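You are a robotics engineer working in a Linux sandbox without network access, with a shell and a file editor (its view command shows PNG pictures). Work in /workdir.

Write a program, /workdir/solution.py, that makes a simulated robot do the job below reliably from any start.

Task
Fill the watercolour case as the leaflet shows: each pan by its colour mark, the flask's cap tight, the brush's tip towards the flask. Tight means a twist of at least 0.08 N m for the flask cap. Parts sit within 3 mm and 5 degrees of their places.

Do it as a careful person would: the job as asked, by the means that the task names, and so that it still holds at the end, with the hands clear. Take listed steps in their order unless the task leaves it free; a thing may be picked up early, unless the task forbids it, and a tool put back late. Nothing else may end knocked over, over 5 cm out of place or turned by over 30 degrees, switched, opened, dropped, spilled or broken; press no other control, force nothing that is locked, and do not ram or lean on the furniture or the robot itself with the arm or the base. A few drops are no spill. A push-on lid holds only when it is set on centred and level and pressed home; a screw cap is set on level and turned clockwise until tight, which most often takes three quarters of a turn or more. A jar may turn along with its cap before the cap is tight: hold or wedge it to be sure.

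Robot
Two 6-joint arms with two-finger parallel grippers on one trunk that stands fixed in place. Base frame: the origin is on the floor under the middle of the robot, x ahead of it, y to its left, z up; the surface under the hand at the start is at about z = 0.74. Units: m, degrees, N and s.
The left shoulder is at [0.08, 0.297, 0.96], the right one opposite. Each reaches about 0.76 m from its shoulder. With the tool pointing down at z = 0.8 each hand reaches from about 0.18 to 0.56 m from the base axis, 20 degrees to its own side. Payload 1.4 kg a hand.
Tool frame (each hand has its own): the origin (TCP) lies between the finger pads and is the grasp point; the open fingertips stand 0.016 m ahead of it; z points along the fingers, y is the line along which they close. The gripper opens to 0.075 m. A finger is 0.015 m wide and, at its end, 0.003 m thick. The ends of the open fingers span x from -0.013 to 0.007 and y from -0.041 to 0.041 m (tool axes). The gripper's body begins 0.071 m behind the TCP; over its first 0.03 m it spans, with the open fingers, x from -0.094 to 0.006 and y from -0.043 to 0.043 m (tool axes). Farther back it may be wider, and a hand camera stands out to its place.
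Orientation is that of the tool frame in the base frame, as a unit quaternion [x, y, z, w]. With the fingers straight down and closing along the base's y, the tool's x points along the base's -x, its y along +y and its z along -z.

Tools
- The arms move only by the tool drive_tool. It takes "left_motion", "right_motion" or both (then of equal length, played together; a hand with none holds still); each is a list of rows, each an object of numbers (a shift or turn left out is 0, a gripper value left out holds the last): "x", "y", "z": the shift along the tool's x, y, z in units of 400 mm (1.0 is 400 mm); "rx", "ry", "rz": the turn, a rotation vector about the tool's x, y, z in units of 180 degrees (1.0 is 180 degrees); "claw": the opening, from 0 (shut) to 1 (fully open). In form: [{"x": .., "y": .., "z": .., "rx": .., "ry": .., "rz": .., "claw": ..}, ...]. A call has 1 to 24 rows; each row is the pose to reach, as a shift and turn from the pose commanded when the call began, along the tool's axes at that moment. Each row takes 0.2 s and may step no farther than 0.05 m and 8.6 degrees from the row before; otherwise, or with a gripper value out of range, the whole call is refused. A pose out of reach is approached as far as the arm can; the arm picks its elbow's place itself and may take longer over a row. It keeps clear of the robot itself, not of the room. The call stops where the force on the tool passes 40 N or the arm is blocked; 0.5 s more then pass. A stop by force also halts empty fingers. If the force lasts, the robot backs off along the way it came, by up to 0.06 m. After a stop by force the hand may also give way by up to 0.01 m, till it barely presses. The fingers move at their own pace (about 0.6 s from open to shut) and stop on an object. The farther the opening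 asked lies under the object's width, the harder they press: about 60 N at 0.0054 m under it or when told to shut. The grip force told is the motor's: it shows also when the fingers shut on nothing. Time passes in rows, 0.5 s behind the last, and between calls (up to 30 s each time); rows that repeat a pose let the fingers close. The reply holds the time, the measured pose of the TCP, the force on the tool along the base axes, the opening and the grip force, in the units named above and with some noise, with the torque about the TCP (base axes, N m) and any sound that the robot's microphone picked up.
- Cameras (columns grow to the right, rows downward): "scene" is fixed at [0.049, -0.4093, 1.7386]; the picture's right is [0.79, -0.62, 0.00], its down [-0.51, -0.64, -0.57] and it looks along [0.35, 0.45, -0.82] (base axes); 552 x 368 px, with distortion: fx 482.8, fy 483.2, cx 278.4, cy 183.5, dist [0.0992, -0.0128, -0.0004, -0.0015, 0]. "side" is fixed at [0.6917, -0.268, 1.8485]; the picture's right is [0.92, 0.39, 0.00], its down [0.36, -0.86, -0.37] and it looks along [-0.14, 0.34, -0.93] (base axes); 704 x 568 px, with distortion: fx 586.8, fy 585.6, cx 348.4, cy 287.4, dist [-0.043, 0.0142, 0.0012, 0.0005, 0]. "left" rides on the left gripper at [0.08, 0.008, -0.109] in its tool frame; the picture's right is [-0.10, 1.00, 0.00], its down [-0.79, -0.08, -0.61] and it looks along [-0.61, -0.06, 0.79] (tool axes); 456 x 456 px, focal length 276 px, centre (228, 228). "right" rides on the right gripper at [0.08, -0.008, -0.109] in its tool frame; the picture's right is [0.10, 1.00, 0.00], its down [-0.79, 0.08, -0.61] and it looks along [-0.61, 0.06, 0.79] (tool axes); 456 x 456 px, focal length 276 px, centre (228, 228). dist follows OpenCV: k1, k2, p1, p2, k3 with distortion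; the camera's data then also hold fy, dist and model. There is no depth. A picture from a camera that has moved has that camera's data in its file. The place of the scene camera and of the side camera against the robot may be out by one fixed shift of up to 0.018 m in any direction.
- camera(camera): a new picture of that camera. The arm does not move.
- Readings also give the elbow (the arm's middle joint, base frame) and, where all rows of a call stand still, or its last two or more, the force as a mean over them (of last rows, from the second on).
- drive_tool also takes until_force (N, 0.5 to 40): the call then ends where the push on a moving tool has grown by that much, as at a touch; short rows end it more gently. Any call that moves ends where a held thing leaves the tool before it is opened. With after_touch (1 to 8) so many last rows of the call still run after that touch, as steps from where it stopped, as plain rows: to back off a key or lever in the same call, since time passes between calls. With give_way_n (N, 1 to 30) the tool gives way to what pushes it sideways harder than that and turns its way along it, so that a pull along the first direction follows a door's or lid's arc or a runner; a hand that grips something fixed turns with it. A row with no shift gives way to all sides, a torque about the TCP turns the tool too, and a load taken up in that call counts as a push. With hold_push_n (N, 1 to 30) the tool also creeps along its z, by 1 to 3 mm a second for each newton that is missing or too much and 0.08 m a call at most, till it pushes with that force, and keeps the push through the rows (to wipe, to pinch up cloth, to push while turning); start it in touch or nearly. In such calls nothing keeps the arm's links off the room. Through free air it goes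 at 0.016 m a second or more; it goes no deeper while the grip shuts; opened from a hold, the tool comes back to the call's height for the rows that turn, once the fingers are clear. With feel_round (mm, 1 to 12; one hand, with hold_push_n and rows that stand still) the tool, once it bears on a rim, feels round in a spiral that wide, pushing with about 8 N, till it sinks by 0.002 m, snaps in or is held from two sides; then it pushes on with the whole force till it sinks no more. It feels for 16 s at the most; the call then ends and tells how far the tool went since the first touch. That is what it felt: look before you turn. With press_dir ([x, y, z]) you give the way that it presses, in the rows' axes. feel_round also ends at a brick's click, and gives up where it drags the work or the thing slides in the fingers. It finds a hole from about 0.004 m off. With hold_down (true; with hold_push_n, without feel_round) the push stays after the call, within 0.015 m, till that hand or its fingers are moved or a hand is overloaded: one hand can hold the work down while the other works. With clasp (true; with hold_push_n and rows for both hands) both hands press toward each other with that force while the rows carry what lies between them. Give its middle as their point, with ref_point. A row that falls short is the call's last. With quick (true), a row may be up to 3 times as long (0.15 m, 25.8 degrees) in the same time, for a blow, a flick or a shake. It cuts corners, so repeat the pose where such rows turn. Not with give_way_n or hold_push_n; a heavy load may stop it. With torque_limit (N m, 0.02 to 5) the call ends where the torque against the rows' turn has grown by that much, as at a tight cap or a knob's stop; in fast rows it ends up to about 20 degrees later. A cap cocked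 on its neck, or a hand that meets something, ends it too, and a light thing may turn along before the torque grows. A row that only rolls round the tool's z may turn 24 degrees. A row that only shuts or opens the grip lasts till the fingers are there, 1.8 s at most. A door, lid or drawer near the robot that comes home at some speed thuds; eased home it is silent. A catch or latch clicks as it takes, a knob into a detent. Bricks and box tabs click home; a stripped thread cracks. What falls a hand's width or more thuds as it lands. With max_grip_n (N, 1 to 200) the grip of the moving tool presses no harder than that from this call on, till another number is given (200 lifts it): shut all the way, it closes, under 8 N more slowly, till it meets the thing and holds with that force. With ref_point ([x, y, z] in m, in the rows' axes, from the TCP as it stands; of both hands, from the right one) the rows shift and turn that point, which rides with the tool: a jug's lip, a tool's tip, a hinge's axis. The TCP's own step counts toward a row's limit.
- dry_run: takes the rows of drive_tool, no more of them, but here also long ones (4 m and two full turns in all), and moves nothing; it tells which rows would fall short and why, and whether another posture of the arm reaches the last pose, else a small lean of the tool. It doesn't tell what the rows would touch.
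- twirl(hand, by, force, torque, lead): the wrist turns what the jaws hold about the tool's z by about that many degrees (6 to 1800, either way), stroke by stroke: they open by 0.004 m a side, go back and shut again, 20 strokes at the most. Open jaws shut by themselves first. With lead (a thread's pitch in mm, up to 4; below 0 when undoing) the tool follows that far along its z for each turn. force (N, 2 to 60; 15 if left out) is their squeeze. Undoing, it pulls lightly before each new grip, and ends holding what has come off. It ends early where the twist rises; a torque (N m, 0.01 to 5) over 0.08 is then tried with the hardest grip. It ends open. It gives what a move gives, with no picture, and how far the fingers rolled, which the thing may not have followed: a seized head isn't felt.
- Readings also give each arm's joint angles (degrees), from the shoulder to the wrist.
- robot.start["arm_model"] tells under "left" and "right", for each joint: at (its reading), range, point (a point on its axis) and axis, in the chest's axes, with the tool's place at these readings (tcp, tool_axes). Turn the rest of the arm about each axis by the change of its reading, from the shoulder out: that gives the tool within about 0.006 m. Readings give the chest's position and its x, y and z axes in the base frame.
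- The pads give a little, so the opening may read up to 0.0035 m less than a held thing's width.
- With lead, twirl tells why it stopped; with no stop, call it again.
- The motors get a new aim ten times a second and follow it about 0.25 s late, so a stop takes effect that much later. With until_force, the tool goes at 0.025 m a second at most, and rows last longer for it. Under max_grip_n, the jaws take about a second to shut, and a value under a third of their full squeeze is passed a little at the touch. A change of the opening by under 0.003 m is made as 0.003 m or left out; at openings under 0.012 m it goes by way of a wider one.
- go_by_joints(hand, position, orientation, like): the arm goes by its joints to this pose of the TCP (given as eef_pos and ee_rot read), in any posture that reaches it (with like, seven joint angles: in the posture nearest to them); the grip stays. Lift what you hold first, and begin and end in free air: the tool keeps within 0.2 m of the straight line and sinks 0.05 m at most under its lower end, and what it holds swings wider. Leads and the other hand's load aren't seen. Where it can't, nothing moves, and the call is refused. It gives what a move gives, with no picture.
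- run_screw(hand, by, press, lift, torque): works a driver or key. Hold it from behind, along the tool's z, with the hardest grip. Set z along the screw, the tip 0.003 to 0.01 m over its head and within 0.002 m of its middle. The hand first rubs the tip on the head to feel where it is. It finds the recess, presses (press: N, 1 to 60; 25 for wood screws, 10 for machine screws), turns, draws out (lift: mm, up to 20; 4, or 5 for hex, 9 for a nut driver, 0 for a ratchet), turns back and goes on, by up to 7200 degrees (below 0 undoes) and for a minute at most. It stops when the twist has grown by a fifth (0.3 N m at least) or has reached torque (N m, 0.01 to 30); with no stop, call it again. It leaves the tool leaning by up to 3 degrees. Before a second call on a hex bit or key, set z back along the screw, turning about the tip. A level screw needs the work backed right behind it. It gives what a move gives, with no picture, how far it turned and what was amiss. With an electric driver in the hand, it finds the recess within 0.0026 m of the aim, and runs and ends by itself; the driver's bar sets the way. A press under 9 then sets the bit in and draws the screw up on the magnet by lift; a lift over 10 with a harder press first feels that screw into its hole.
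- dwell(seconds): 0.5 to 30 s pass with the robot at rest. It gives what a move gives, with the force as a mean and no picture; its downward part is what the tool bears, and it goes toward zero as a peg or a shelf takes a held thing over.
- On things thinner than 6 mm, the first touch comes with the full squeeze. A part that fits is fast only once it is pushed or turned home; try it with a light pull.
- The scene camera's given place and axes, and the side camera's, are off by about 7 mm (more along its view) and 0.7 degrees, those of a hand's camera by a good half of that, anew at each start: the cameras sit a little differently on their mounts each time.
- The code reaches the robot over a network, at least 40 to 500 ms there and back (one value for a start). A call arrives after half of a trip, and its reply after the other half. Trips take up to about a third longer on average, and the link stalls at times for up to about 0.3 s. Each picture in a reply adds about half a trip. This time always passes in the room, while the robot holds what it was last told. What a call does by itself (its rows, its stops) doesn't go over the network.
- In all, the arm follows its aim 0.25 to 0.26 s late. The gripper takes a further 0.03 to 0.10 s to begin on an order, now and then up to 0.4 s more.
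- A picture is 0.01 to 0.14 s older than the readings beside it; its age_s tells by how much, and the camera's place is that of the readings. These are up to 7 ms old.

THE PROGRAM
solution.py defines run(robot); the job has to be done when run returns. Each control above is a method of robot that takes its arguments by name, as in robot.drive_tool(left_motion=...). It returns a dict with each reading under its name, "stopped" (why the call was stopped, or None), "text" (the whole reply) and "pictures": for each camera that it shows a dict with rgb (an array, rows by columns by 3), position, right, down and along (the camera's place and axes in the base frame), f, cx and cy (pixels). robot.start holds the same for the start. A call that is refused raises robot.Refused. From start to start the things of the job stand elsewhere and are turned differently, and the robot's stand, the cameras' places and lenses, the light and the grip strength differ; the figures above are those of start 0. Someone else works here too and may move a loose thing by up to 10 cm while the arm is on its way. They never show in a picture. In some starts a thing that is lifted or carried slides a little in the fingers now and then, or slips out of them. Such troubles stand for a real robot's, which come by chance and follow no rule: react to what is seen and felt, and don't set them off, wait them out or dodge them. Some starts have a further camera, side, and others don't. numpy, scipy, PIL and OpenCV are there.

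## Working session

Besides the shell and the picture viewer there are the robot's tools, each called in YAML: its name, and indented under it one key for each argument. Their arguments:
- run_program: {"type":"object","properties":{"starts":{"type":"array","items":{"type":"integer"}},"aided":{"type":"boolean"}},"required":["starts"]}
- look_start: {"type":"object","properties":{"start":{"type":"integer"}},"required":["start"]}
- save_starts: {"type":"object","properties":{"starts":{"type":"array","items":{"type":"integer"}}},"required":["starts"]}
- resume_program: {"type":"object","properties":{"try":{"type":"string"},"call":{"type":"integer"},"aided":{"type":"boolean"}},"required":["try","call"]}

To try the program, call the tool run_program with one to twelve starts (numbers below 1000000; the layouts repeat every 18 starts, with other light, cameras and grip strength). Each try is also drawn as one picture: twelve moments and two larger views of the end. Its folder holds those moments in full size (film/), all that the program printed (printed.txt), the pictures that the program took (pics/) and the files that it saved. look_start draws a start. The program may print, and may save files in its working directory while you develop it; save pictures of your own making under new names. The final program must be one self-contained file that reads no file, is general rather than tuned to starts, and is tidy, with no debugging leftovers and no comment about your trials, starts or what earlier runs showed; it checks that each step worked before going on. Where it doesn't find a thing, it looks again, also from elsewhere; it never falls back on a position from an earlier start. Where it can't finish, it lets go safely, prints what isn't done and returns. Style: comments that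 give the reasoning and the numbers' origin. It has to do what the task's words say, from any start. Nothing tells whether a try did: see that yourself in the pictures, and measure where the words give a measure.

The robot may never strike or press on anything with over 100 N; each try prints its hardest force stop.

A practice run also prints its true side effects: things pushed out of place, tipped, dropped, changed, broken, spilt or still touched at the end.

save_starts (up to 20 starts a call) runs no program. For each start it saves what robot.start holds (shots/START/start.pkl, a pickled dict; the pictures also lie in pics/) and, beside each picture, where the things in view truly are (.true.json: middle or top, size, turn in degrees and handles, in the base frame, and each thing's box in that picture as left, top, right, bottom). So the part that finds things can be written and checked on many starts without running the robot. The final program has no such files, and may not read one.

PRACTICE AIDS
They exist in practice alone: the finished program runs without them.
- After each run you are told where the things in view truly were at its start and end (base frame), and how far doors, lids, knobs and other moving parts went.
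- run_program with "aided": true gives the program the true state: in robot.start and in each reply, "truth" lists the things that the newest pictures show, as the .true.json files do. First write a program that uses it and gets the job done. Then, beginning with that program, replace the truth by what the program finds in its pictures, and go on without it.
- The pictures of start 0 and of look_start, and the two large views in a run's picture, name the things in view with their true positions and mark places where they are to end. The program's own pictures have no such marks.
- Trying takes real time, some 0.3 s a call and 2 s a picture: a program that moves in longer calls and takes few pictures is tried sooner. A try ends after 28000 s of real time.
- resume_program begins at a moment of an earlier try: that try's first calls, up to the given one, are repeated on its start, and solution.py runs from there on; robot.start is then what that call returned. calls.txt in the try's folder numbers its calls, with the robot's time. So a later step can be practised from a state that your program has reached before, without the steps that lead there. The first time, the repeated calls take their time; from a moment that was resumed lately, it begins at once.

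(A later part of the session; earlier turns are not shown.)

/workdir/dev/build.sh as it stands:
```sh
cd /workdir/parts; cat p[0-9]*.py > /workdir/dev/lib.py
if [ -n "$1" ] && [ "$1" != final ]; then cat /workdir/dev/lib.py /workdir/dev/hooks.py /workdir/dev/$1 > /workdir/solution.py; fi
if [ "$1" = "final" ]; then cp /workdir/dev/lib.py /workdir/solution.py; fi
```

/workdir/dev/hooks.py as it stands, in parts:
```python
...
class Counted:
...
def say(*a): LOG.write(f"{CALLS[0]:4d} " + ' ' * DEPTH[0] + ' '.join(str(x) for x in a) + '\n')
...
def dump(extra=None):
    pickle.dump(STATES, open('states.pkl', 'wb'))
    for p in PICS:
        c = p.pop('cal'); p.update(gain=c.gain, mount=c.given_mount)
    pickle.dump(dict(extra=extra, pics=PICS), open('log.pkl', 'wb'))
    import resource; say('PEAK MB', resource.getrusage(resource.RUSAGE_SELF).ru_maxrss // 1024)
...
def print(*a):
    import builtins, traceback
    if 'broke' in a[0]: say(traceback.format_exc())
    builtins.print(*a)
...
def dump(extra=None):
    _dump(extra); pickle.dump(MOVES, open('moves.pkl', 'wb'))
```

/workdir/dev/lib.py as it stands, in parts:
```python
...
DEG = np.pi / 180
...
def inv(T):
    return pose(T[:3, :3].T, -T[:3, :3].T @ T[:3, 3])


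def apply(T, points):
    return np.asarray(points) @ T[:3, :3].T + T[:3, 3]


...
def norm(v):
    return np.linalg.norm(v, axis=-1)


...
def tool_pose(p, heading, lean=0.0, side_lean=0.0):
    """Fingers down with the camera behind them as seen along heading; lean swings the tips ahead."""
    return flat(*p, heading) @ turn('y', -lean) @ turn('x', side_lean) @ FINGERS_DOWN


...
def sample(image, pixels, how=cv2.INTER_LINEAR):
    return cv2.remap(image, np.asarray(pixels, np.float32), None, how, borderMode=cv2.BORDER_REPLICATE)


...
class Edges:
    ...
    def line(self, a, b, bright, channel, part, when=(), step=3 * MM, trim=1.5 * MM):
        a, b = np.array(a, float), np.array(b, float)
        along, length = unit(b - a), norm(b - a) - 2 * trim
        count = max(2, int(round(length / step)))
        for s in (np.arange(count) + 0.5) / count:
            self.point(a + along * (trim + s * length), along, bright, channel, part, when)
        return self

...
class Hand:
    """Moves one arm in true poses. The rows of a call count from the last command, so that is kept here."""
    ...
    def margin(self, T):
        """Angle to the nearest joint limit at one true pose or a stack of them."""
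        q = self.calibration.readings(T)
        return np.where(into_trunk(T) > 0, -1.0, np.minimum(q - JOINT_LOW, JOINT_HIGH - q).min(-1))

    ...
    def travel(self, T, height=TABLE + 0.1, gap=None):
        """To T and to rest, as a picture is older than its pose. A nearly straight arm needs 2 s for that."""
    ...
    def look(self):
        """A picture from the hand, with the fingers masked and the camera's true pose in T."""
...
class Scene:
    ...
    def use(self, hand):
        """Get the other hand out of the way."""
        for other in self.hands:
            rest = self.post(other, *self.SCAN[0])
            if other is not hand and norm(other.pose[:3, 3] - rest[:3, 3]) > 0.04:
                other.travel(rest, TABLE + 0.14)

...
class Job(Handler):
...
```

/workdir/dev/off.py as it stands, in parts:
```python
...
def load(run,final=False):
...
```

run_program:
  starts: [137,138,139,140,141,142]
  aided: false

```text
start 137: the program ran to its end; ended at 1026 s after 465 calls; force stops 0; side effects: none; picture: runs/046_start137/film.png
truly, at the start (base frame, m): watercolour case middle [0.601, -0.021, 0.752], turned 147.0 degrees; pan insert middle [0.626, 0.295, 0.751], turned -105.0 degrees; paint pan middle [0.506, -0.268, 0.747], turned 164.0 degrees; paint pan middle [0.411, 0.108, 0.747], turned 59.0 degrees; paint pan middle [0.482, 0.321, 0.747], turned -1.0 degrees; paint pan middle [0.499, -0.389, 0.747], turned -30.0 degrees; paint pan middle [0.49, 0.168, 0.747], turned -59.0 degrees; paint pan middle [0.628, -0.213, 0.747], turned -78.0 degrees; paint pan middle [0.331, -0.203, 0.747], turned -7.0 degrees; paint pan middle [0.333, 0.142, 0.747], turned 118.0 degrees; water flask middle [0.569, -0.263,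 0.764], turned 34.0 degrees; wash brush middle [0.668, -0.31, 0.757], turned -126.0 degrees; flask cap middle [0.543, -0.334, 0.747], turned 8.0 degrees
truly, at the end (base frame, m): watercolour case middle [0.364, -0.022, 0.752], turned 178.0 degrees; pan insert middle [0.393, -0.041, 0.763], turned 178.0 degrees; paint pan middle [0.446, -0.068, 0.759], turned 178.0 degrees; paint pan middle [0.41, -0.066, 0.759], turned -2.0 degrees; paint pan middle [0.374, -0.065, 0.759], turned 178.0 degrees; paint pan middle [0.339, -0.064, 0.759], turned -2.0 degrees; paint pan middle [0.448, -0.018, 0.759], turned 178.0 degrees; paint pan middle [0.412, -0.016, 0.759], turned -2.0 degrees; paint pan middle [0.376, -0.016, 0.759], turned -2.0 degrees; paint pan middle [0.34, -0.014, 0.759], turned -2.0 degrees; water flask middle [0.275, -0.049, 0.776], turned 87.0 degrees; wash brush middle [0.383, 0.036, 0.764], turned 178.0 degrees; flask cap middle [0.275, -0.049, 0.797], turned -171.0 degrees
The case is filled.

start 138: the program ran to its end; ended at 938 s after 505 calls; force stops 0; side effects: none; picture: runs/046_start138/film.png
truly, at the start (base frame, m): watercolour case middle [0.528, 0.024, 0.752], turned 6.0 degrees; pan insert middle [0.592, 0.222, 0.751], turned 0.0 degrees; paint pan middle [0.541, -0.201, 0.747], turned -59.0 degrees; paint pan middle [0.484, 0.366, 0.747], turned -102.0 degrees; paint pan middle [0.33, 0.382, 0.747], turned -53.0 degrees; paint pan middle [0.441, -0.316, 0.747], turned 160.0 degrees; paint pan middle [0.432, 0.153, 0.747], turned 125.0 degrees; paint pan middle [0.362, -0.142, 0.747], turned -146.0 degrees; paint pan middle [0.412, -0.207, 0.747], turned 110.0 degrees; paint pan middle [0.363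, 0.297, 0.747], turned 29.0 degrees; water flask middle [0.493, -0.115, 0.764], turned -83.0 degrees; wash brush middle [0.615, -0.193, 0.757], turned -63.0 degrees; flask cap middle [0.562, -0.307, 0.747], turned -80.0 degrees
truly, at the end (base frame, m): watercolour case middle [0.369, -0.025, 0.752], turned -61.0 degrees; pan insert middle [0.37, 0.011, 0.763], turned -61.0 degrees; paint pan middle [0.367, 0.07, 0.759], turned -61.0 degrees; paint pan middle [0.384, 0.038, 0.759], turned -62.0 degrees; paint pan middle [0.401, 0.006, 0.759], turned -61.0 degrees; paint pan middle [0.418, -0.025, 0.759], turned 119.0 degrees; paint pan middle [0.323, 0.046, 0.759], turned 119.0 degrees; paint pan middle [0.34, 0.014, 0.759], turned 118.0 degrees; paint pan middle [0.357, -0.017, 0.759], turned 118.0 degrees; paint pan middle [0.374, -0.048, 0.759], turned 119.0 degrees; water flask middle [0.438, -0.088, 0.776], turned 27.0 degrees; wash brush middle [0.311, -0.038, 0.764], turned -62.0 degrees; flask cap middle [0.438, -0.088, 0.797], turned 129.0 degrees
The case is filled.

start 139: the program ran to its end; ended at 1108 s after 458 calls; force stops 0; side effects: none; picture: runs/046_start139/film.png
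truly, at the start (base frame, m): watercolour case middle [0.59, -0.098, 0.752], turned 178.0 degrees; pan insert middle [0.639, 0.163, 0.751], turned -85.0 degrees; paint pan middle [0.275, -0.239, 0.747], turned 90.0 degrees; paint pan middle [0.529, 0.045, 0.747], turned -1.0 degrees; paint pan middle [0.301, 0.192, 0.747], turned 30.0 degrees; paint pan middle [0.314, -0.335, 0.747], turned 30.0 degrees; paint pan middle [0.349, -0.028, 0.747], turned -135.0 degrees; paint pan middle [0.537, -0.31, 0.747], turned 51.0 degrees; paint pan middle [0.429, -0.339, 0.747], turned -90.0 degrees; paint pan middle [0.479, 0.249, 0.747], turned 41.0 degrees; water flask middle [0.597, -0.28, 0.764], turned 146.0 degrees; wash brush middle [0.699, -0.281, 0.757], turned -75.0 degrees; flask cap middle [0.441, -0.26, 0.747], turned 115.0 degrees
truly, at the end (base frame, m): watercolour case middle [0.366, -0.085, 0.752], turned 175.0 degrees; pan insert middle [0.394, -0.105, 0.763], turned 175.0 degrees; paint pan middle [0.445, -0.134, 0.759], turned 175.0 degrees; paint pan middle [0.41, -0.132, 0.759], turned -5.0 degrees; paint pan middle [0.374, -0.128, 0.759], turned -5.0 degrees; paint pan middle [0.338, -0.125, 0.759], turned 175.0 degrees; paint pan middle [0.45, -0.085, 0.759], turned -5.0 degrees; paint pan middle [0.414, -0.082, 0.759], turned 175.0 degrees; paint pan middle [0.379, -0.079, 0.759], turned -5.0 degrees; paint pan middle [0.342, -0.075, 0.759], turned -5.0 degrees; water flask middle [0.276, -0.107, 0.776], turned -97.0 degrees; wash brush middle [0.387, -0.029, 0.764], turned 175.0 degrees; flask cap middle [0.276, -0.107, 0.797], turned -128.0 degrees
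The case is filled.

start 140: the program ran to its end; ended at 985 s after 524 calls; force stops 0; side effects: none; picture: runs/046_start140/film.png
truly, at the start (base frame, m): watercolour case middle [0.562, 0.071, 0.752], turned -89.0 degrees; pan insert middle [0.568, 0.425, 0.751], turned -153.0 degrees; paint pan middle [0.447, -0.172, 0.747], turned -77.0 degrees; paint pan middle [0.312, 0.17, 0.747], turned -47.0 degrees; paint pan middle [0.397, 0.34, 0.747], turned 180.0 degrees; paint pan middle [0.582, -0.37, 0.747], turned -93.0 degrees; paint pan middle [0.274, 0.104, 0.747], turned -109.0 degrees; paint pan middle [0.373, -0.033, 0.747], turned -75.0 degrees; paint pan middle [0.448, -0.333, 0.747], turned -43.0 degrees; paint pan middle [0.521, 0.255, 0.747], turned 132.0 degrees; water flask middle [0.514, -0.112, 0.764], turned 125.0 degrees; wash brush middle [0.626, -0.192, 0.757], turned -111.0 degrees; flask cap middle [0.393, -0.139, 0.747], turned -54.0 degrees
truly, at the end (base frame, m): watercolour case middle [0.368, 0.042, 0.752], turned -78.0 degrees; pan insert middle [0.378, 0.076, 0.763], turned -78.0 degrees; paint pan middle [0.392, 0.133, 0.759], turned -78.0 degrees; paint pan middle [0.4, 0.098, 0.759], turned 102.0 degrees; paint pan middle [0.407, 0.063, 0.759], turned 102.0 degrees; paint pan middle [0.415, 0.028, 0.759], turned -78.0 degrees; paint pan middle [0.343, 0.123, 0.759], turned -78.0 degrees; paint pan middle [0.351, 0.088, 0.759], turned 102.0 degrees; paint pan middle [0.358, 0.052, 0.759], turned 102.0 degrees; paint pan middle [0.365, 0.018, 0.759], turned 102.0 degrees; water flask middle [0.416, -0.038, 0.776], turned -169.0 degrees; wash brush middle [0.307, 0.048, 0.764], turned -78.0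 degrees; flask cap middle [0.416, -0.038, 0.797], turned 105.0 degrees
The case is filled.

start 141: the program ran to its end; ended at 949 s after 502 calls; force stops 0; side effects: none; picture: runs/046_start141/film.png
truly, at the start (base frame, m): watercolour case middle [0.546, 0.076, 0.752], turned -171.0 degrees; pan insert middle [0.602, 0.377, 0.751], turned -89.0 degrees; paint pan middle [0.323, -0.195, 0.747], turned 37.0 degrees; paint pan middle [0.308, 0.122, 0.747], turned 122.0 degrees; paint pan middle [0.316, 0.313, 0.747], turned 31.0 degrees; paint pan middle [0.548, -0.364, 0.747], turned -152.0 degrees; paint pan middle [0.254, 0.064, 0.747], turned 118.0 degrees; paint pan middle [0.333, -0.049, 0.747], turned -171.0 degrees; paint pan middle [0.362, -0.141, 0.747], turned 104.0 degrees; paint pan middle [0.463, 0.285, 0.747], turned 113.0 degrees; water flask middle [0.475, -0.087, 0.764], turned -93.0 degrees; wash brush middle [0.611, -0.117, 0.757], turned -122.0 degrees; flask cap middle [0.429, -0.261, 0.747], turned -82.0 degrees
truly, at the end (base frame, m): watercolour case middle [0.427, 0.045, 0.752], turned -140.0 degrees; pan insert middle [0.461, 0.05, 0.763], turned -140.0 degrees; paint pan middle [0.519, 0.066, 0.759], turned 40.0 degrees; paint pan middle [0.491, 0.043, 0.759], turned 40.0 degrees; paint pan middle [0.464, 0.02, 0.759], turned 40.0 degrees; paint pan middle [0.437, -0.004, 0.759], turned -139.0 degrees; paint pan middle [0.486, 0.104, 0.759], turned -139.0 degrees; paint pan middle [0.459, 0.081, 0.759], turned -139.0 degrees; paint pan middle [0.431, 0.058, 0.759], turned -140.0 degrees; paint pan middle [0.403, 0.034, 0.759], turned 40.0 degrees; water flask middle [0.38, -0.036, 0.776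], turned -50.0 degrees; wash brush middle [0.403, 0.1, 0.764], turned -140.0 degrees; flask cap middle [0.38, -0.036, 0.797], turned 79.0 degrees
The case is filled.

start 142: the program ran to its end; ended at 908 s after 460 calls; force stops 0; side effects: none; picture: runs/046_start142/film.png
truly, at the start (base frame, m): watercolour case middle [0.612, -0.115, 0.752], turned -1.0 degrees; pan insert middle [0.631, 0.133, 0.751], turned 7.0 degrees; paint pan middle [0.413, -0.339, 0.747], turned 51.0 degrees; paint pan middle [0.285, 0.05, 0.747], turned 126.0 degrees; paint pan middle [0.405, 0.217, 0.747], turned 107.0 degrees; paint pan middle [0.419, -0.481, 0.747], turned 2.0 degrees; paint pan middle [0.449, 0.124, 0.747], turned 133.0 degrees; paint pan middle [0.401, -0.166, 0.747], turned -104.0 degrees; paint pan middle [0.368, -0.434, 0.747], turned -8.0 degrees; paint pan middle [0.5, 0.184, 0.747], turned -3.0 degrees; water flask middle [0.496, -0.269, 0.764], turned -83.0 degrees; wash brush middle [0.669, -0.31, 0.757], turned -80.0 degrees; flask cap middle [0.476, -0.412, 0.747], turned -170.0 degrees
truly, at the end (base frame, m): watercolour case middle [0.366, -0.082, 0.752], turned -1.0 degrees; pan insert middle [0.336, -0.064, 0.763], turned -1.0 degrees; paint pan middle [0.282, -0.038, 0.759], turned 179.0 degrees; paint pan middle [0.318, -0.039, 0.759], turned 179.0 degrees; paint pan middle [0.354, -0.039, 0.759], turned 179.0 degrees; paint pan middle [0.39, -0.04, 0.759], turned 179.0 degrees; paint pan middle [0.281, -0.088, 0.759], turned -1.0 degrees; paint pan middle [0.317, -0.089, 0.759], turned 179.0 degrees; paint pan middle [0.353, -0.089, 0.759], turned -1.0 degrees; paint pan middle [0.389, -0.09, 0.759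], turned -2.0 degrees; water flask middle [0.454, -0.054, 0.776], turned 88.0 degrees; wash brush middle [0.35, -0.14, 0.764], turned -1.0 degrees; flask cap middle [0.454, -0.054, 0.797], turned 5.0 degrees
The case is filled.
```

```bash
cd /workdir; cp solution.py dev/solution_v1.py; ls runs/046_start137; ls runs/046_start137/film | head -20; tail -32 runs/046_start137/calls.txt | cut -c1-200 | head -12; grep -h "nudge\|stroke" runs/045_start136/dev.txt | cut -c1-70 | tail -14
```

```text
calls.txt
film
film.png
pics
printed.txt
solution.py
00_0s.png
01_27s.png
02_69s.png
03_114s.png
04_172s.png
05_244s.png
06_338s.png
07_419s.png
08_592s.png
09_731s.png
10_959s.png
11_1026s.png
434 973.0 s drive_tool
435 974.2 s drive_tool
436 975.4 s drive_tool
437 977.3 s drive_tool
438 978.6 s drive_tool
439 979.9 s drive_tool
440 981.1 s drive_tool
441 982.3 s drive_tool
442 983.9 s drive_tool
443 985.9 s drive_tool
444 987.0 s go_by_joints
445 987.3 s camera
 501        stroke True 0.03 0.07 0.0279 [-0.7  1.1  0.8 -0.4 -0.4 -0.
 506        stroke True 0.02 0.02 0.0275 [-1.6  1.3  1.1 -0.4 -0.5 -0.
 511        stroke True -0.02 0.02 0.0275 [-0.6  1.3  1.3 -0.6 -0.4 -0
 515        stroke True 0.02 0.02 0.0275 [-1.3  1.3  1.4 -0.2 -0.3 -0.
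 519        stroke True 0.03 0.08 0.0275 [-1.7  1.6 -0.2 -0.6 -0.4 -0.
 523        stroke False 0.03 0.08 0.0275 [  0.5  -0.8   0.3  -0.2  -0
 524        nudge 0.35 0.0275
 529        stroke False 0.03 -0.05 0.0279 [ -0.8   0.6  -0.1  -0.1  -
 530        nudge 0.0 0.0279
 531        nudge 0.16 0.0279
 532        nudge 0.21 0.0279
 533        nudge 0.2 0.0275
 534        nudge 0.19 0.0275
 535        nudge 0.3 0.0275
```

View /workdir/runs/046_start137/film.png

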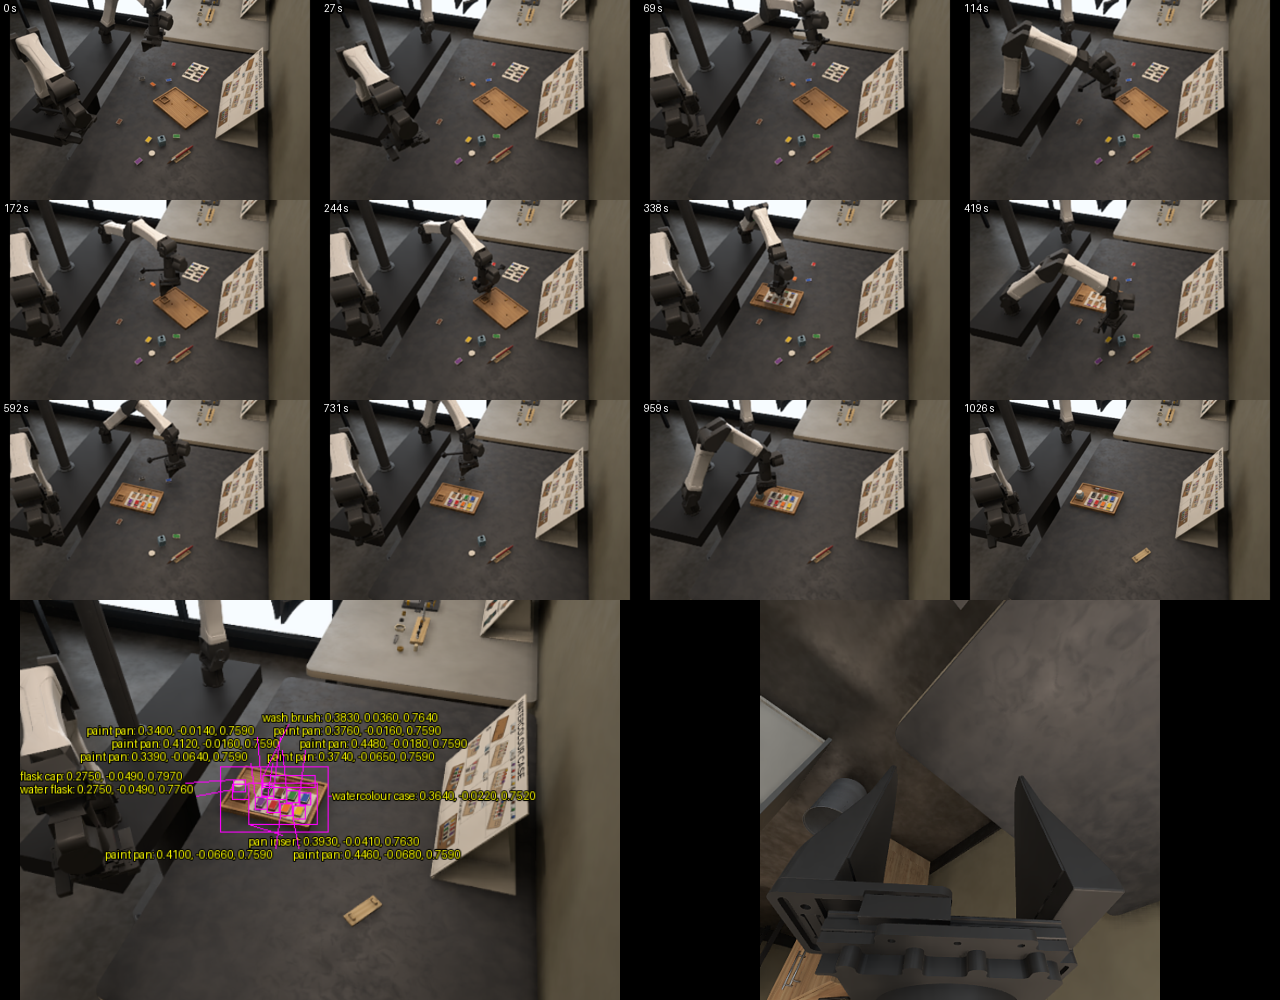

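View /workdir/start0/pics/000_side.png

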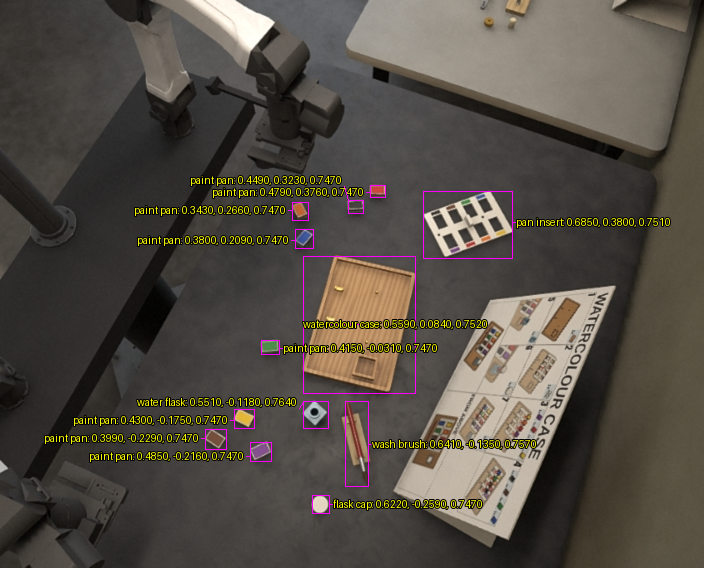

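```bash
cd /workdir; ls shots/0/pics; python3 -c "
import json;d=json.load(open('shots/0/pics/000_side.true.json'));d=d['things'] if isinstance(d,dict) else d
for x in d:
    if 'brush' in x['name'] or 'case' in x['name']: print(x)
"; grep -l -i "cradle\|brush" dev/t*.py dev/meas*.py dev/x*.py
```

```text
000_left.json
000_left.png
000_left.true.json
000_right.json
000_right.png
000_right.true.json
000_scene.json
000_scene.png
000_scene.true.json
000_side.json
000_side.png
000_side.true.json
{'name': 'watercolour case', 'centre': [0.559, 0.084, 0.752], 'size': [0.25, 0.17, 0.024], 'yaw': -81.0, 'tilt': 0, 'foot_top_z': [0.74, 0.764], 'box': [303, 256, 415, 393]}
{'name': 'wash brush', 'centre': [0.641, -0.135, 0.757], 'size': [0.155, 0.01, 0.01], 'yaw': -53.0, 'tilt': 0, 'foot_top_z': [0.752, 0.762], 'box': [345, 401, 368, 486]}
dev/t11.py
dev/t12.py
dev/t14.py
dev/t23.py
dev/t30.py
dev/t43.py
dev/t48.py
dev/x13.py
dev/x5.py
```

```bash
cd /workdir/dev; ls -lt *.py | tail -42 | awk '{print $8,$9}' | tr '\n' ' '; echo; grep -l -i "leaf" *.py; ls /workdir/pics | head -30; ls -t /tmp/*.png | head -30 | tr '\n' ' '; ls /workdir/runs | head -3
```

```text
14:50 t20.py 14:48 t19.py 14:47 t18.py 13:41 x7.py 13:40 t14.py 13:35 x6.py 13:23 x5.py 13:21 t17.py 13:21 t16.py 13:21 t15.py 13:08 x4.py 13:06 meas3.py 12:52 x3.py 12:45 t13.py 12:41 x2.py 12:34 lay.py 12:32 t12.py 12:32 ed.py 12:31 t11.py 12:31 t10.py 12:27 x1.py 12:26 cov.py 12:22 t9.py 12:22 t8.py 12:20 t7.py 12:20 par.py 12:20 m.py 12:18 t6.py 12:17 t5.py 12:15 t4.py 12:13 t3.py 12:13 t2.py 12:11 meas2.py 12:09 drv.py 12:02 id3.py 12:00 id2.py 11:59 id1.py 11:54 t1.py 11:53 meas1.py 11:49 simple.py 11:47 kin0.py 11:43 a.py 
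e1.py
lib.py
solution_v1.py
/tmp/v.png /tmp/a.png /tmp/w.png /tmp/e3.png /tmp/e2.png /tmp/e1.png /tmp/e0.png /tmp/l.png /tmp/m2.png /tmp/m1.png 020_start0
021_start0
022_start101
```

View /tmp/l.png

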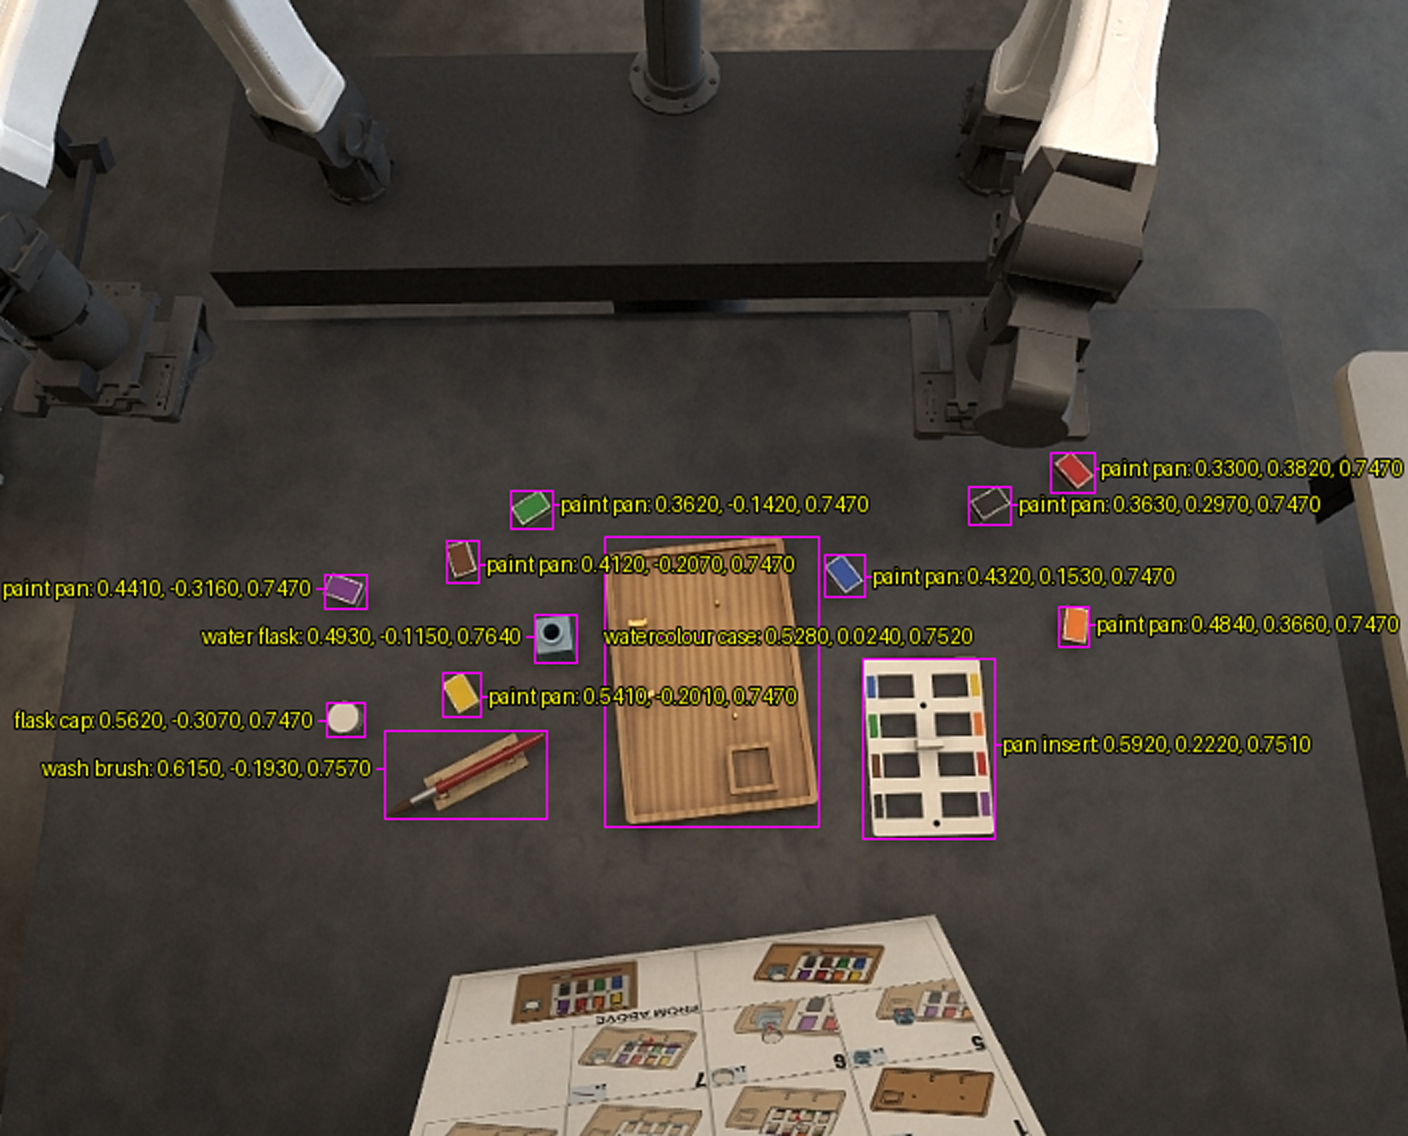

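```bash
cd /workdir/dev; cat meas3.py | head -40; cat x1.py | head -30; ls -la /tmp/*.png /tmp/*.pkl /tmp/*.npy 2>/dev/null | head -20
```

```text
from off import *
import par
def build(P):
    g=lambda k:P[k]*MM
    e=Edges(); kw=dict(trim=2*MM,step=1.5*MM)
    for out in SIDES:
        band=(10.5*MM+g('b'),16*MM+g('b')); paint=(g('px'),g('py'))
        e.side((0,0,g('zf')),PAN_HALF,out,UP,'white','foot',[faces(out,.35)],**kw)
        e.side((0,0,g('z0')),band,out,-UP,'white','band',[faces(out,.35)],**kw)
        e.side((0,0,g('z1')),band,out,UP,'white','bandtop',[faces(out,.1)],**kw)
        e.side((0,0,g('z2')),paint,out,out,'white','paintbase',[faces(out,0)],**kw)
        e.side((0,0,15*MM),paint,out,out,'white','painttop',[-out,out+0.5*UP],**kw)
        e.side((0,0,g('z2')),PAN_HALF,out,-out,'white','rim',[-out,out+0.7*UP],**kw)
    return e.done()
pics=[];Ts=[];tags=[]
for run,items in (('016',[(32,'green'),(33,'green')]),('017',[(5,'yellow'),(6,'yellow'),(12,'orange'),(13,'orange')]),('018',[(0,'red'),(1,'red'),(4,'purple'),(5,'purple')])):
    ps,_=load(run)
    for j,(k,n) in enumerate(items):
        p=ps[k]
        if j%2==0:
            f=spot(p,PAN,level(p.at[n]),.02,12*DEG)[0]; T=inv(p.T)@level(f.world); W=level(f.world)
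            # other views of the standing pan
        else:
            T=inv(p.T)@shift(z=.0235)@W
            T=max((fit_edges(p,PAN.edges,T@shift(y=d*MM),np.r_[[1*MM]*3,1e-4,1e-4,.02],(4,2,1.5)) for d in (-4,-2,0,2,4)),key=lambda f:f.count).T
        pics.append(p);Ts.append(T);tags.append((run,k,n))
# standing pans from other close pictures
for run in ('016','017','018'):
    ps,_=load(run,True)
    for p in ps[16 if run=='016' else 0:]:
        for n in PAINTS:
            if p.at and n in p.at and abs(p.at[n][2,3]-TABLE)<.004 and (run,p.number,n) not in tags:
                c=apply(inv(p.T),p.at[n][:3,3])
                if norm(c)<.0 and p.sees(c[None],25)[0]:
                    f=spot(p,PAN,level(p.at[n]),.02,12*DEG)
                    if f and f[0].whole>.8: pics.append(p);Ts.append(inv(p.T)@level(f[0].world));tags.append((run,p.number,n))
print(len(pics))
src=open('par.py').read().replace('[1e-3]*3+[1e-4]*3','[1e-3,1e-3,.05]+[10,10,1e-4]').split('def rect')[0]; exec(src)
P=dict(b=.1,px=9.2,py=14.6,zf=.5,z0=7,z1=13,z2=14.2)
P,T2=multi(pics,Ts,build,P,list(P),its=8,reach=2)
def run(robot):
    try:
        t=time.process_time()
        s=Scene(robot)
        pics=s.scan()
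        fits=s.sightings(pics,CASE)
        print([(f.count,round(f.share,2),(f.world[:3,3]*1e3).round(),round(yaw_of(f.world)/DEG)) for f in fits][:3])
        s.at['case']=flat(*fits[0].world[:2,3],TABLE,yaw_of(fits[0].world))
        for h in s.hands:
            ok=s.calibrate(h); c=h.calibration
            print(h.side,ok,len(c.views),'off',c.values[:6]/DEG,'mount',c.values[6:12]*MD,c.values[12]*1e3,'rms',(c.misses*MD).std(0),'fing',c.misses[-1]*MD)
        s.note(pics)
        print({k:(round(T[0,3]*1e3),round(T[1,3]*1e3),round(T[2,3]*1e3),round(yaw_of(T)/DEG)) for k,T in s.at.items()},time.process_time()-t)
    finally: dump()
-rw-r--r-- 1 agent agent  319181 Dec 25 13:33 /tmp/a.png
-rw-r--r-- 1 agent agent    4922 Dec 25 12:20 /tmp/cams.pkl
-rw-r--r-- 1 agent agent    2556 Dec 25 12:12 /tmp/case.pkl
-rw-r--r-- 1 agent agent    2726 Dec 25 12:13 /tmp/case2.pkl
-rw-r--r-- 1 agent agent 4172975 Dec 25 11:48 /tmp/e0.png
-rw-r--r-- 1 agent agent 4118519 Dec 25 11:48 /tmp/e1.png
-rw-r--r-- 1 agent agent 4358904 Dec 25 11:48 /tmp/e2.png
-rw-r--r-- 1 agent agent 4151107 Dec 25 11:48 /tmp/e3.png
-rw-r--r-- 1 agent agent  784188 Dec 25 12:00 /tmp/id1.pkl
-rw-r--r-- 1 agent agent  803967 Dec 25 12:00 /tmp/id5.pkl
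-rw-r--r-- 1 agent agent 1829213 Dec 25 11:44 /tmp/l.png
-rw-r--r-- 1 agent agent 2609506 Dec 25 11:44 /tmp/m1.png
-rw-r--r-- 1 agent agent 2775654 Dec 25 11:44 /tmp/m2.png
-rw-r--r-- 1 agent agent  748990 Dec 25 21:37 /tmp/v.png
-rw-r--r-- 1 agent agent   75809 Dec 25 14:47 /tmp/views.pkl
-rw-r--r-- 1 agent agent  859227 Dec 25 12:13 /tmp/w.png
```

```bash
cd /workdir/dev; cat > x14.py <<'E'
def run(robot):
    try:
        job = Job(Counted(robot))
        for hand, y, heads in ((job.hands[1], -0.05, (25, 15)),):
            job.use(hand)
            for x, z, lean in ((0.55, 0.88, 20), (0.60, 0.86, 20), (0.63, 0.84, 15), (0.63, 0.86, 10)):
                for dy in (0, 0.02):
                    T = tool_pose((x, y + dy, z), heads[0] * DEG, lean * DEG)
                    if hand.margin(T) > 0:
                        hand.travel(T, z, Hand.FULL_GAP); hand.look()
                    else: say('far', x, z, lean)
    finally: dump()
E
sh build.sh x14.py
```

```text
(no output)
```

run_program:
  starts: [12]
  aided: true

```text
start 12: the program ran to its end; ended at 12 s after 8 calls; force stops 0; side effects: none; picture: runs/047_start12/film.png
truly, at the start (base frame, m): watercolour case middle [0.528, 0.024, 0.752], turned 6.0 degrees; pan insert middle [0.592, 0.222, 0.751], turned 0.0 degrees; paint pan middle [0.541, -0.201, 0.747], turned -59.0 degrees; paint pan middle [0.484, 0.366, 0.747], turned -102.0 degrees; paint pan middle [0.33, 0.382, 0.747], turned -53.0 degrees; paint pan middle [0.441, -0.316, 0.747], turned 160.0 degrees; paint pan middle [0.432, 0.153, 0.747], turned 125.0 degrees; paint pan middle [0.362, -0.142, 0.747], turned -146.0 degrees; paint pan middle [0.412, -0.207, 0.747], turned 110.0 degrees; paint pan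 middle [0.363, 0.297, 0.747], turned 29.0 degrees; water flask middle [0.493, -0.115, 0.764], turned -83.0 degrees; wash brush middle [0.615, -0.193, 0.757], turned -63.0 degrees; flask cap middle [0.562, -0.307, 0.747], turned -80.0 degrees
truly, at the end (base frame, m): watercolour case middle [0.528, 0.024, 0.752], turned 6.0 degrees; pan insert middle [0.592, 0.222, 0.751], turned 0.0 degrees; paint pan middle [0.541, -0.201, 0.747], turned -59.0 degrees; paint pan middle [0.484, 0.366, 0.747], turned -102.0 degrees; paint pan middle [0.33, 0.382, 0.747], turned -53.0 degrees; paint pan middle [0.441, -0.316, 0.747], turned 160.0 degrees; paint pan middle [0.432, 0.153, 0.747], turned 125.0 degrees; paint pan middle [0.362, -0.142, 0.747], turned -146.0 degrees; paint pan middle [0.412, -0.207, 0.747], turned 110.0 degrees; paint pan middle [0.363, 0.297, 0.747], turned 29.0 degrees; water flask middle [0.493, -0.115, 0.764], turned -83.0 degrees; wash brush middle [0.615, -0.193, 0.757], turned -63.0 degrees; flask cap middle [0.562, -0.307, 0.747], turned -80.0 degrees; brush rest middle [0.612, -0.185, 0.748], turned -63.0 degrees; leaflet middle [0.859, 0.02, 0.873], turned -84.0 degrees
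```

```bash
cd /workdir/dev; cat > x14.py <<'E'
def run(robot):
    try:
        job = Job(Counted(robot))
        hand = job.hands[1]; job.use(hand); target = np.array([0.77, -0.06, 0.785]); opts = []
        for x, y, z, head, lean in itertools.product(np.arange(0.55, 0.74, 0.02), np.arange(-0.2, 0.0, 0.02), np.arange(0.8, 0.9, 0.02), (0, 15, 30), range(20, 70, 10)):
            T = tool_pose((x, y, z), head * DEG, lean * DEG)
            c = apply(inv(T @ hand.calibration.mount), target); u = c[:2] / c[2] * 276
            if hand.margin(T) > 5 * DEG and abs(u[0]) < 30 and u[1] < 20 and x < 0.66 + (z - 0.74) * 0.5: opts.append((norm(c), x, y, z, head, lean))
        opts.sort(); say(opts[:40:8])
        for _, x, y, z, head, lean in opts[:40:8][::-1]:
            hand.travel(tool_pose((x, y, z), head * DEG, lean * DEG), z, Hand.FULL_GAP); hand.look()
    finally: dump()
E
sh build.sh x14.py
```

```text
(no output)
```

run_program:
  starts: [12]

```text
start 12: the program ran to its end; ended at 23 s after 16 calls; force stops 0; side effects: none; picture: runs/048_start12/film.png
truly, at the start (base frame, m): watercolour case middle [0.528, 0.024, 0.752], turned 6.0 degrees; pan insert middle [0.592, 0.222, 0.751], turned 0.0 degrees; paint pan middle [0.541, -0.201, 0.747], turned -59.0 degrees; paint pan middle [0.484, 0.366, 0.747], turned -102.0 degrees; paint pan middle [0.33, 0.382, 0.747], turned -53.0 degrees; paint pan middle [0.441, -0.316, 0.747], turned 160.0 degrees; paint pan middle [0.432, 0.153, 0.747], turned 125.0 degrees; paint pan middle [0.362, -0.142, 0.747], turned -146.0 degrees; paint pan middle [0.412, -0.207, 0.747], turned 110.0 degrees; paint pan middle [0.363, 0.297, 0.747], turned 29.0 degrees; water flask middle [0.493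, -0.115, 0.764], turned -83.0 degrees; wash brush middle [0.615, -0.193, 0.757], turned -63.0 degrees; flask cap middle [0.562, -0.307, 0.747], turned -80.0 degrees
truly, at the end (base frame, m): watercolour case middle [0.528, 0.024, 0.752], turned 6.0 degrees; pan insert middle [0.592, 0.222, 0.751], turned 0.0 degrees; paint pan middle [0.541, -0.201, 0.747], turned -59.0 degrees; paint pan middle [0.484, 0.366, 0.747], turned -102.0 degrees; paint pan middle [0.33, 0.382, 0.747], turned -53.0 degrees; paint pan middle [0.441, -0.316, 0.747], turned 160.0 degrees; paint pan middle [0.432, 0.153, 0.747], turned 125.0 degrees; paint pan middle [0.362, -0.142, 0.747], turned -146.0 degrees; paint pan middle [0.412, -0.207, 0.747], turned 110.0 degrees; paint pan middle [0.363, 0.297, 0.747], turned 29.0 degrees; water flask middle [0.493, -0.115, 0.764], turned -83.0 degrees; wash brush middle [0.615, -0.193, 0.757], turned -63.0 degrees; flask cap middle [0.562, -0.307, 0.747], turned -80.0 degrees; leaflet middle [0.859, 0.02, 0.873], turned -84.0 degrees; brush rest middle [0.612, -0.185, 0.748], turned -63.0 degrees
```

```bash
cd /workdir/dev; cp solution_v1.py ../solution.py; cut -c1-300 ../runs/048_start12/dev.txt | head -3; python3 - <<'E'
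from off import *
ps,_=load('048_start12'); p=ps[-1]
cv2.imwrite('/tmp/v.png',cv2.resize(p.raw[:330,:,::-1],None,fx=3,fy=3,interpolation=cv2.INTER_CUBIC))
E
```

```text
   5 [(np.float64(0.20223244453238853), np.float64(0.7100000000000002), np.float64(-0.06000000000000008), np.float64(0.8600000000000001), 15, 60), (np.float64(0.21259074104592568), np.float64(0.7100000000000002), np.float64(-0.08000000000000007), np.float64(0.8800000000000001), 30, 60), (np.float64(
  16 PEAK MB 106
```

View /tmp/v.png

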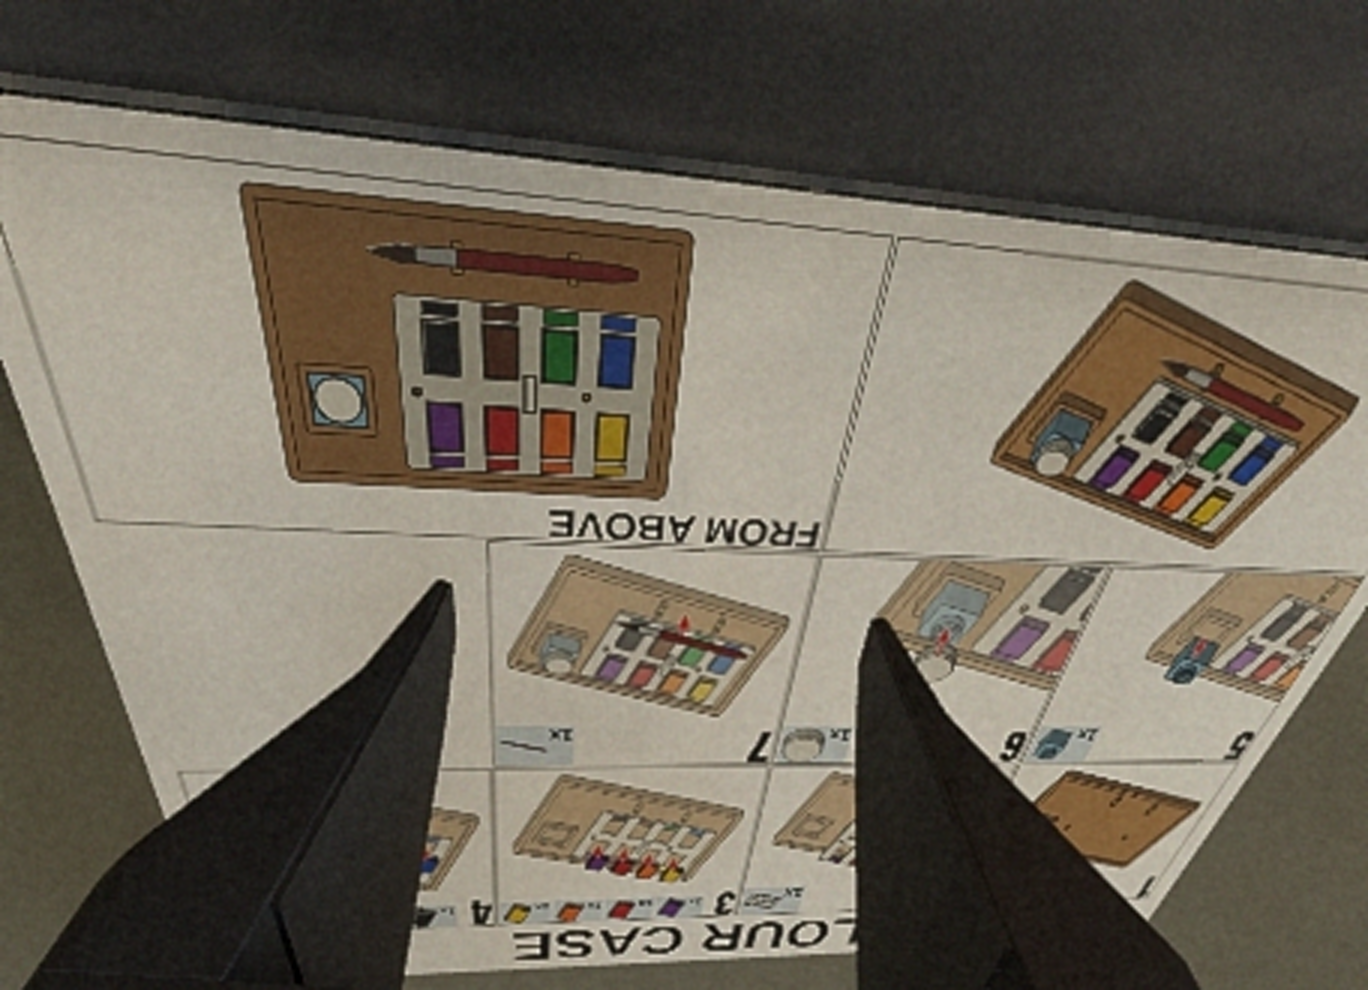

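```bash
cd /workdir/dev; python3 - <<'E'
from off import *
ps,_=load('048_start12'); p=ps[-1]
# outer corners of the drawn case in the x3 picture -> case mm
src=(np.array([[241,182],[695,232],[665,499],[290,479]],float)+.5)/3-.5; dst=np.array([[125,-85],[-125,-85],[-125,85],[125,85]],float)
H=cv2.getPerspectiveTransform(dst.astype('f'),src.astype('f'))
s=5; xs=np.arange(-130,130,1/s); ys=np.arange(90,-90,-1/s); G=np.stack(np.meshgrid(xs,ys),-1)
im=sample(p.raw,cv2.perspectiveTransform(G,H),cv2.INTER_CUBIC)[...,::-1]; im=np.clip(im*1.5,0,255).astype(np.uint8).copy()
def tick(x,y0,y1,c): cv2.line(im,(int((x+130)*s),int((90-y0)*s)),(int((x+130)*s),int((90-y1)*s)),c,1)
for x in (-17-77.5,-17+27.8,-17+52,-17+77.5): tick(x,-62,-76,(0,255,0))
for x in (-54.5,11.7): tick(x,-42,-50,(255,255,0))
for x in (-110,50): tick(x,-25,-42,(0,255,255))
for x in (-66,40,88): tick(x,10,35,(0,255,255))
cv2.imwrite('/tmp/v.png',im[250:])
E
```

```text
(no output)
```

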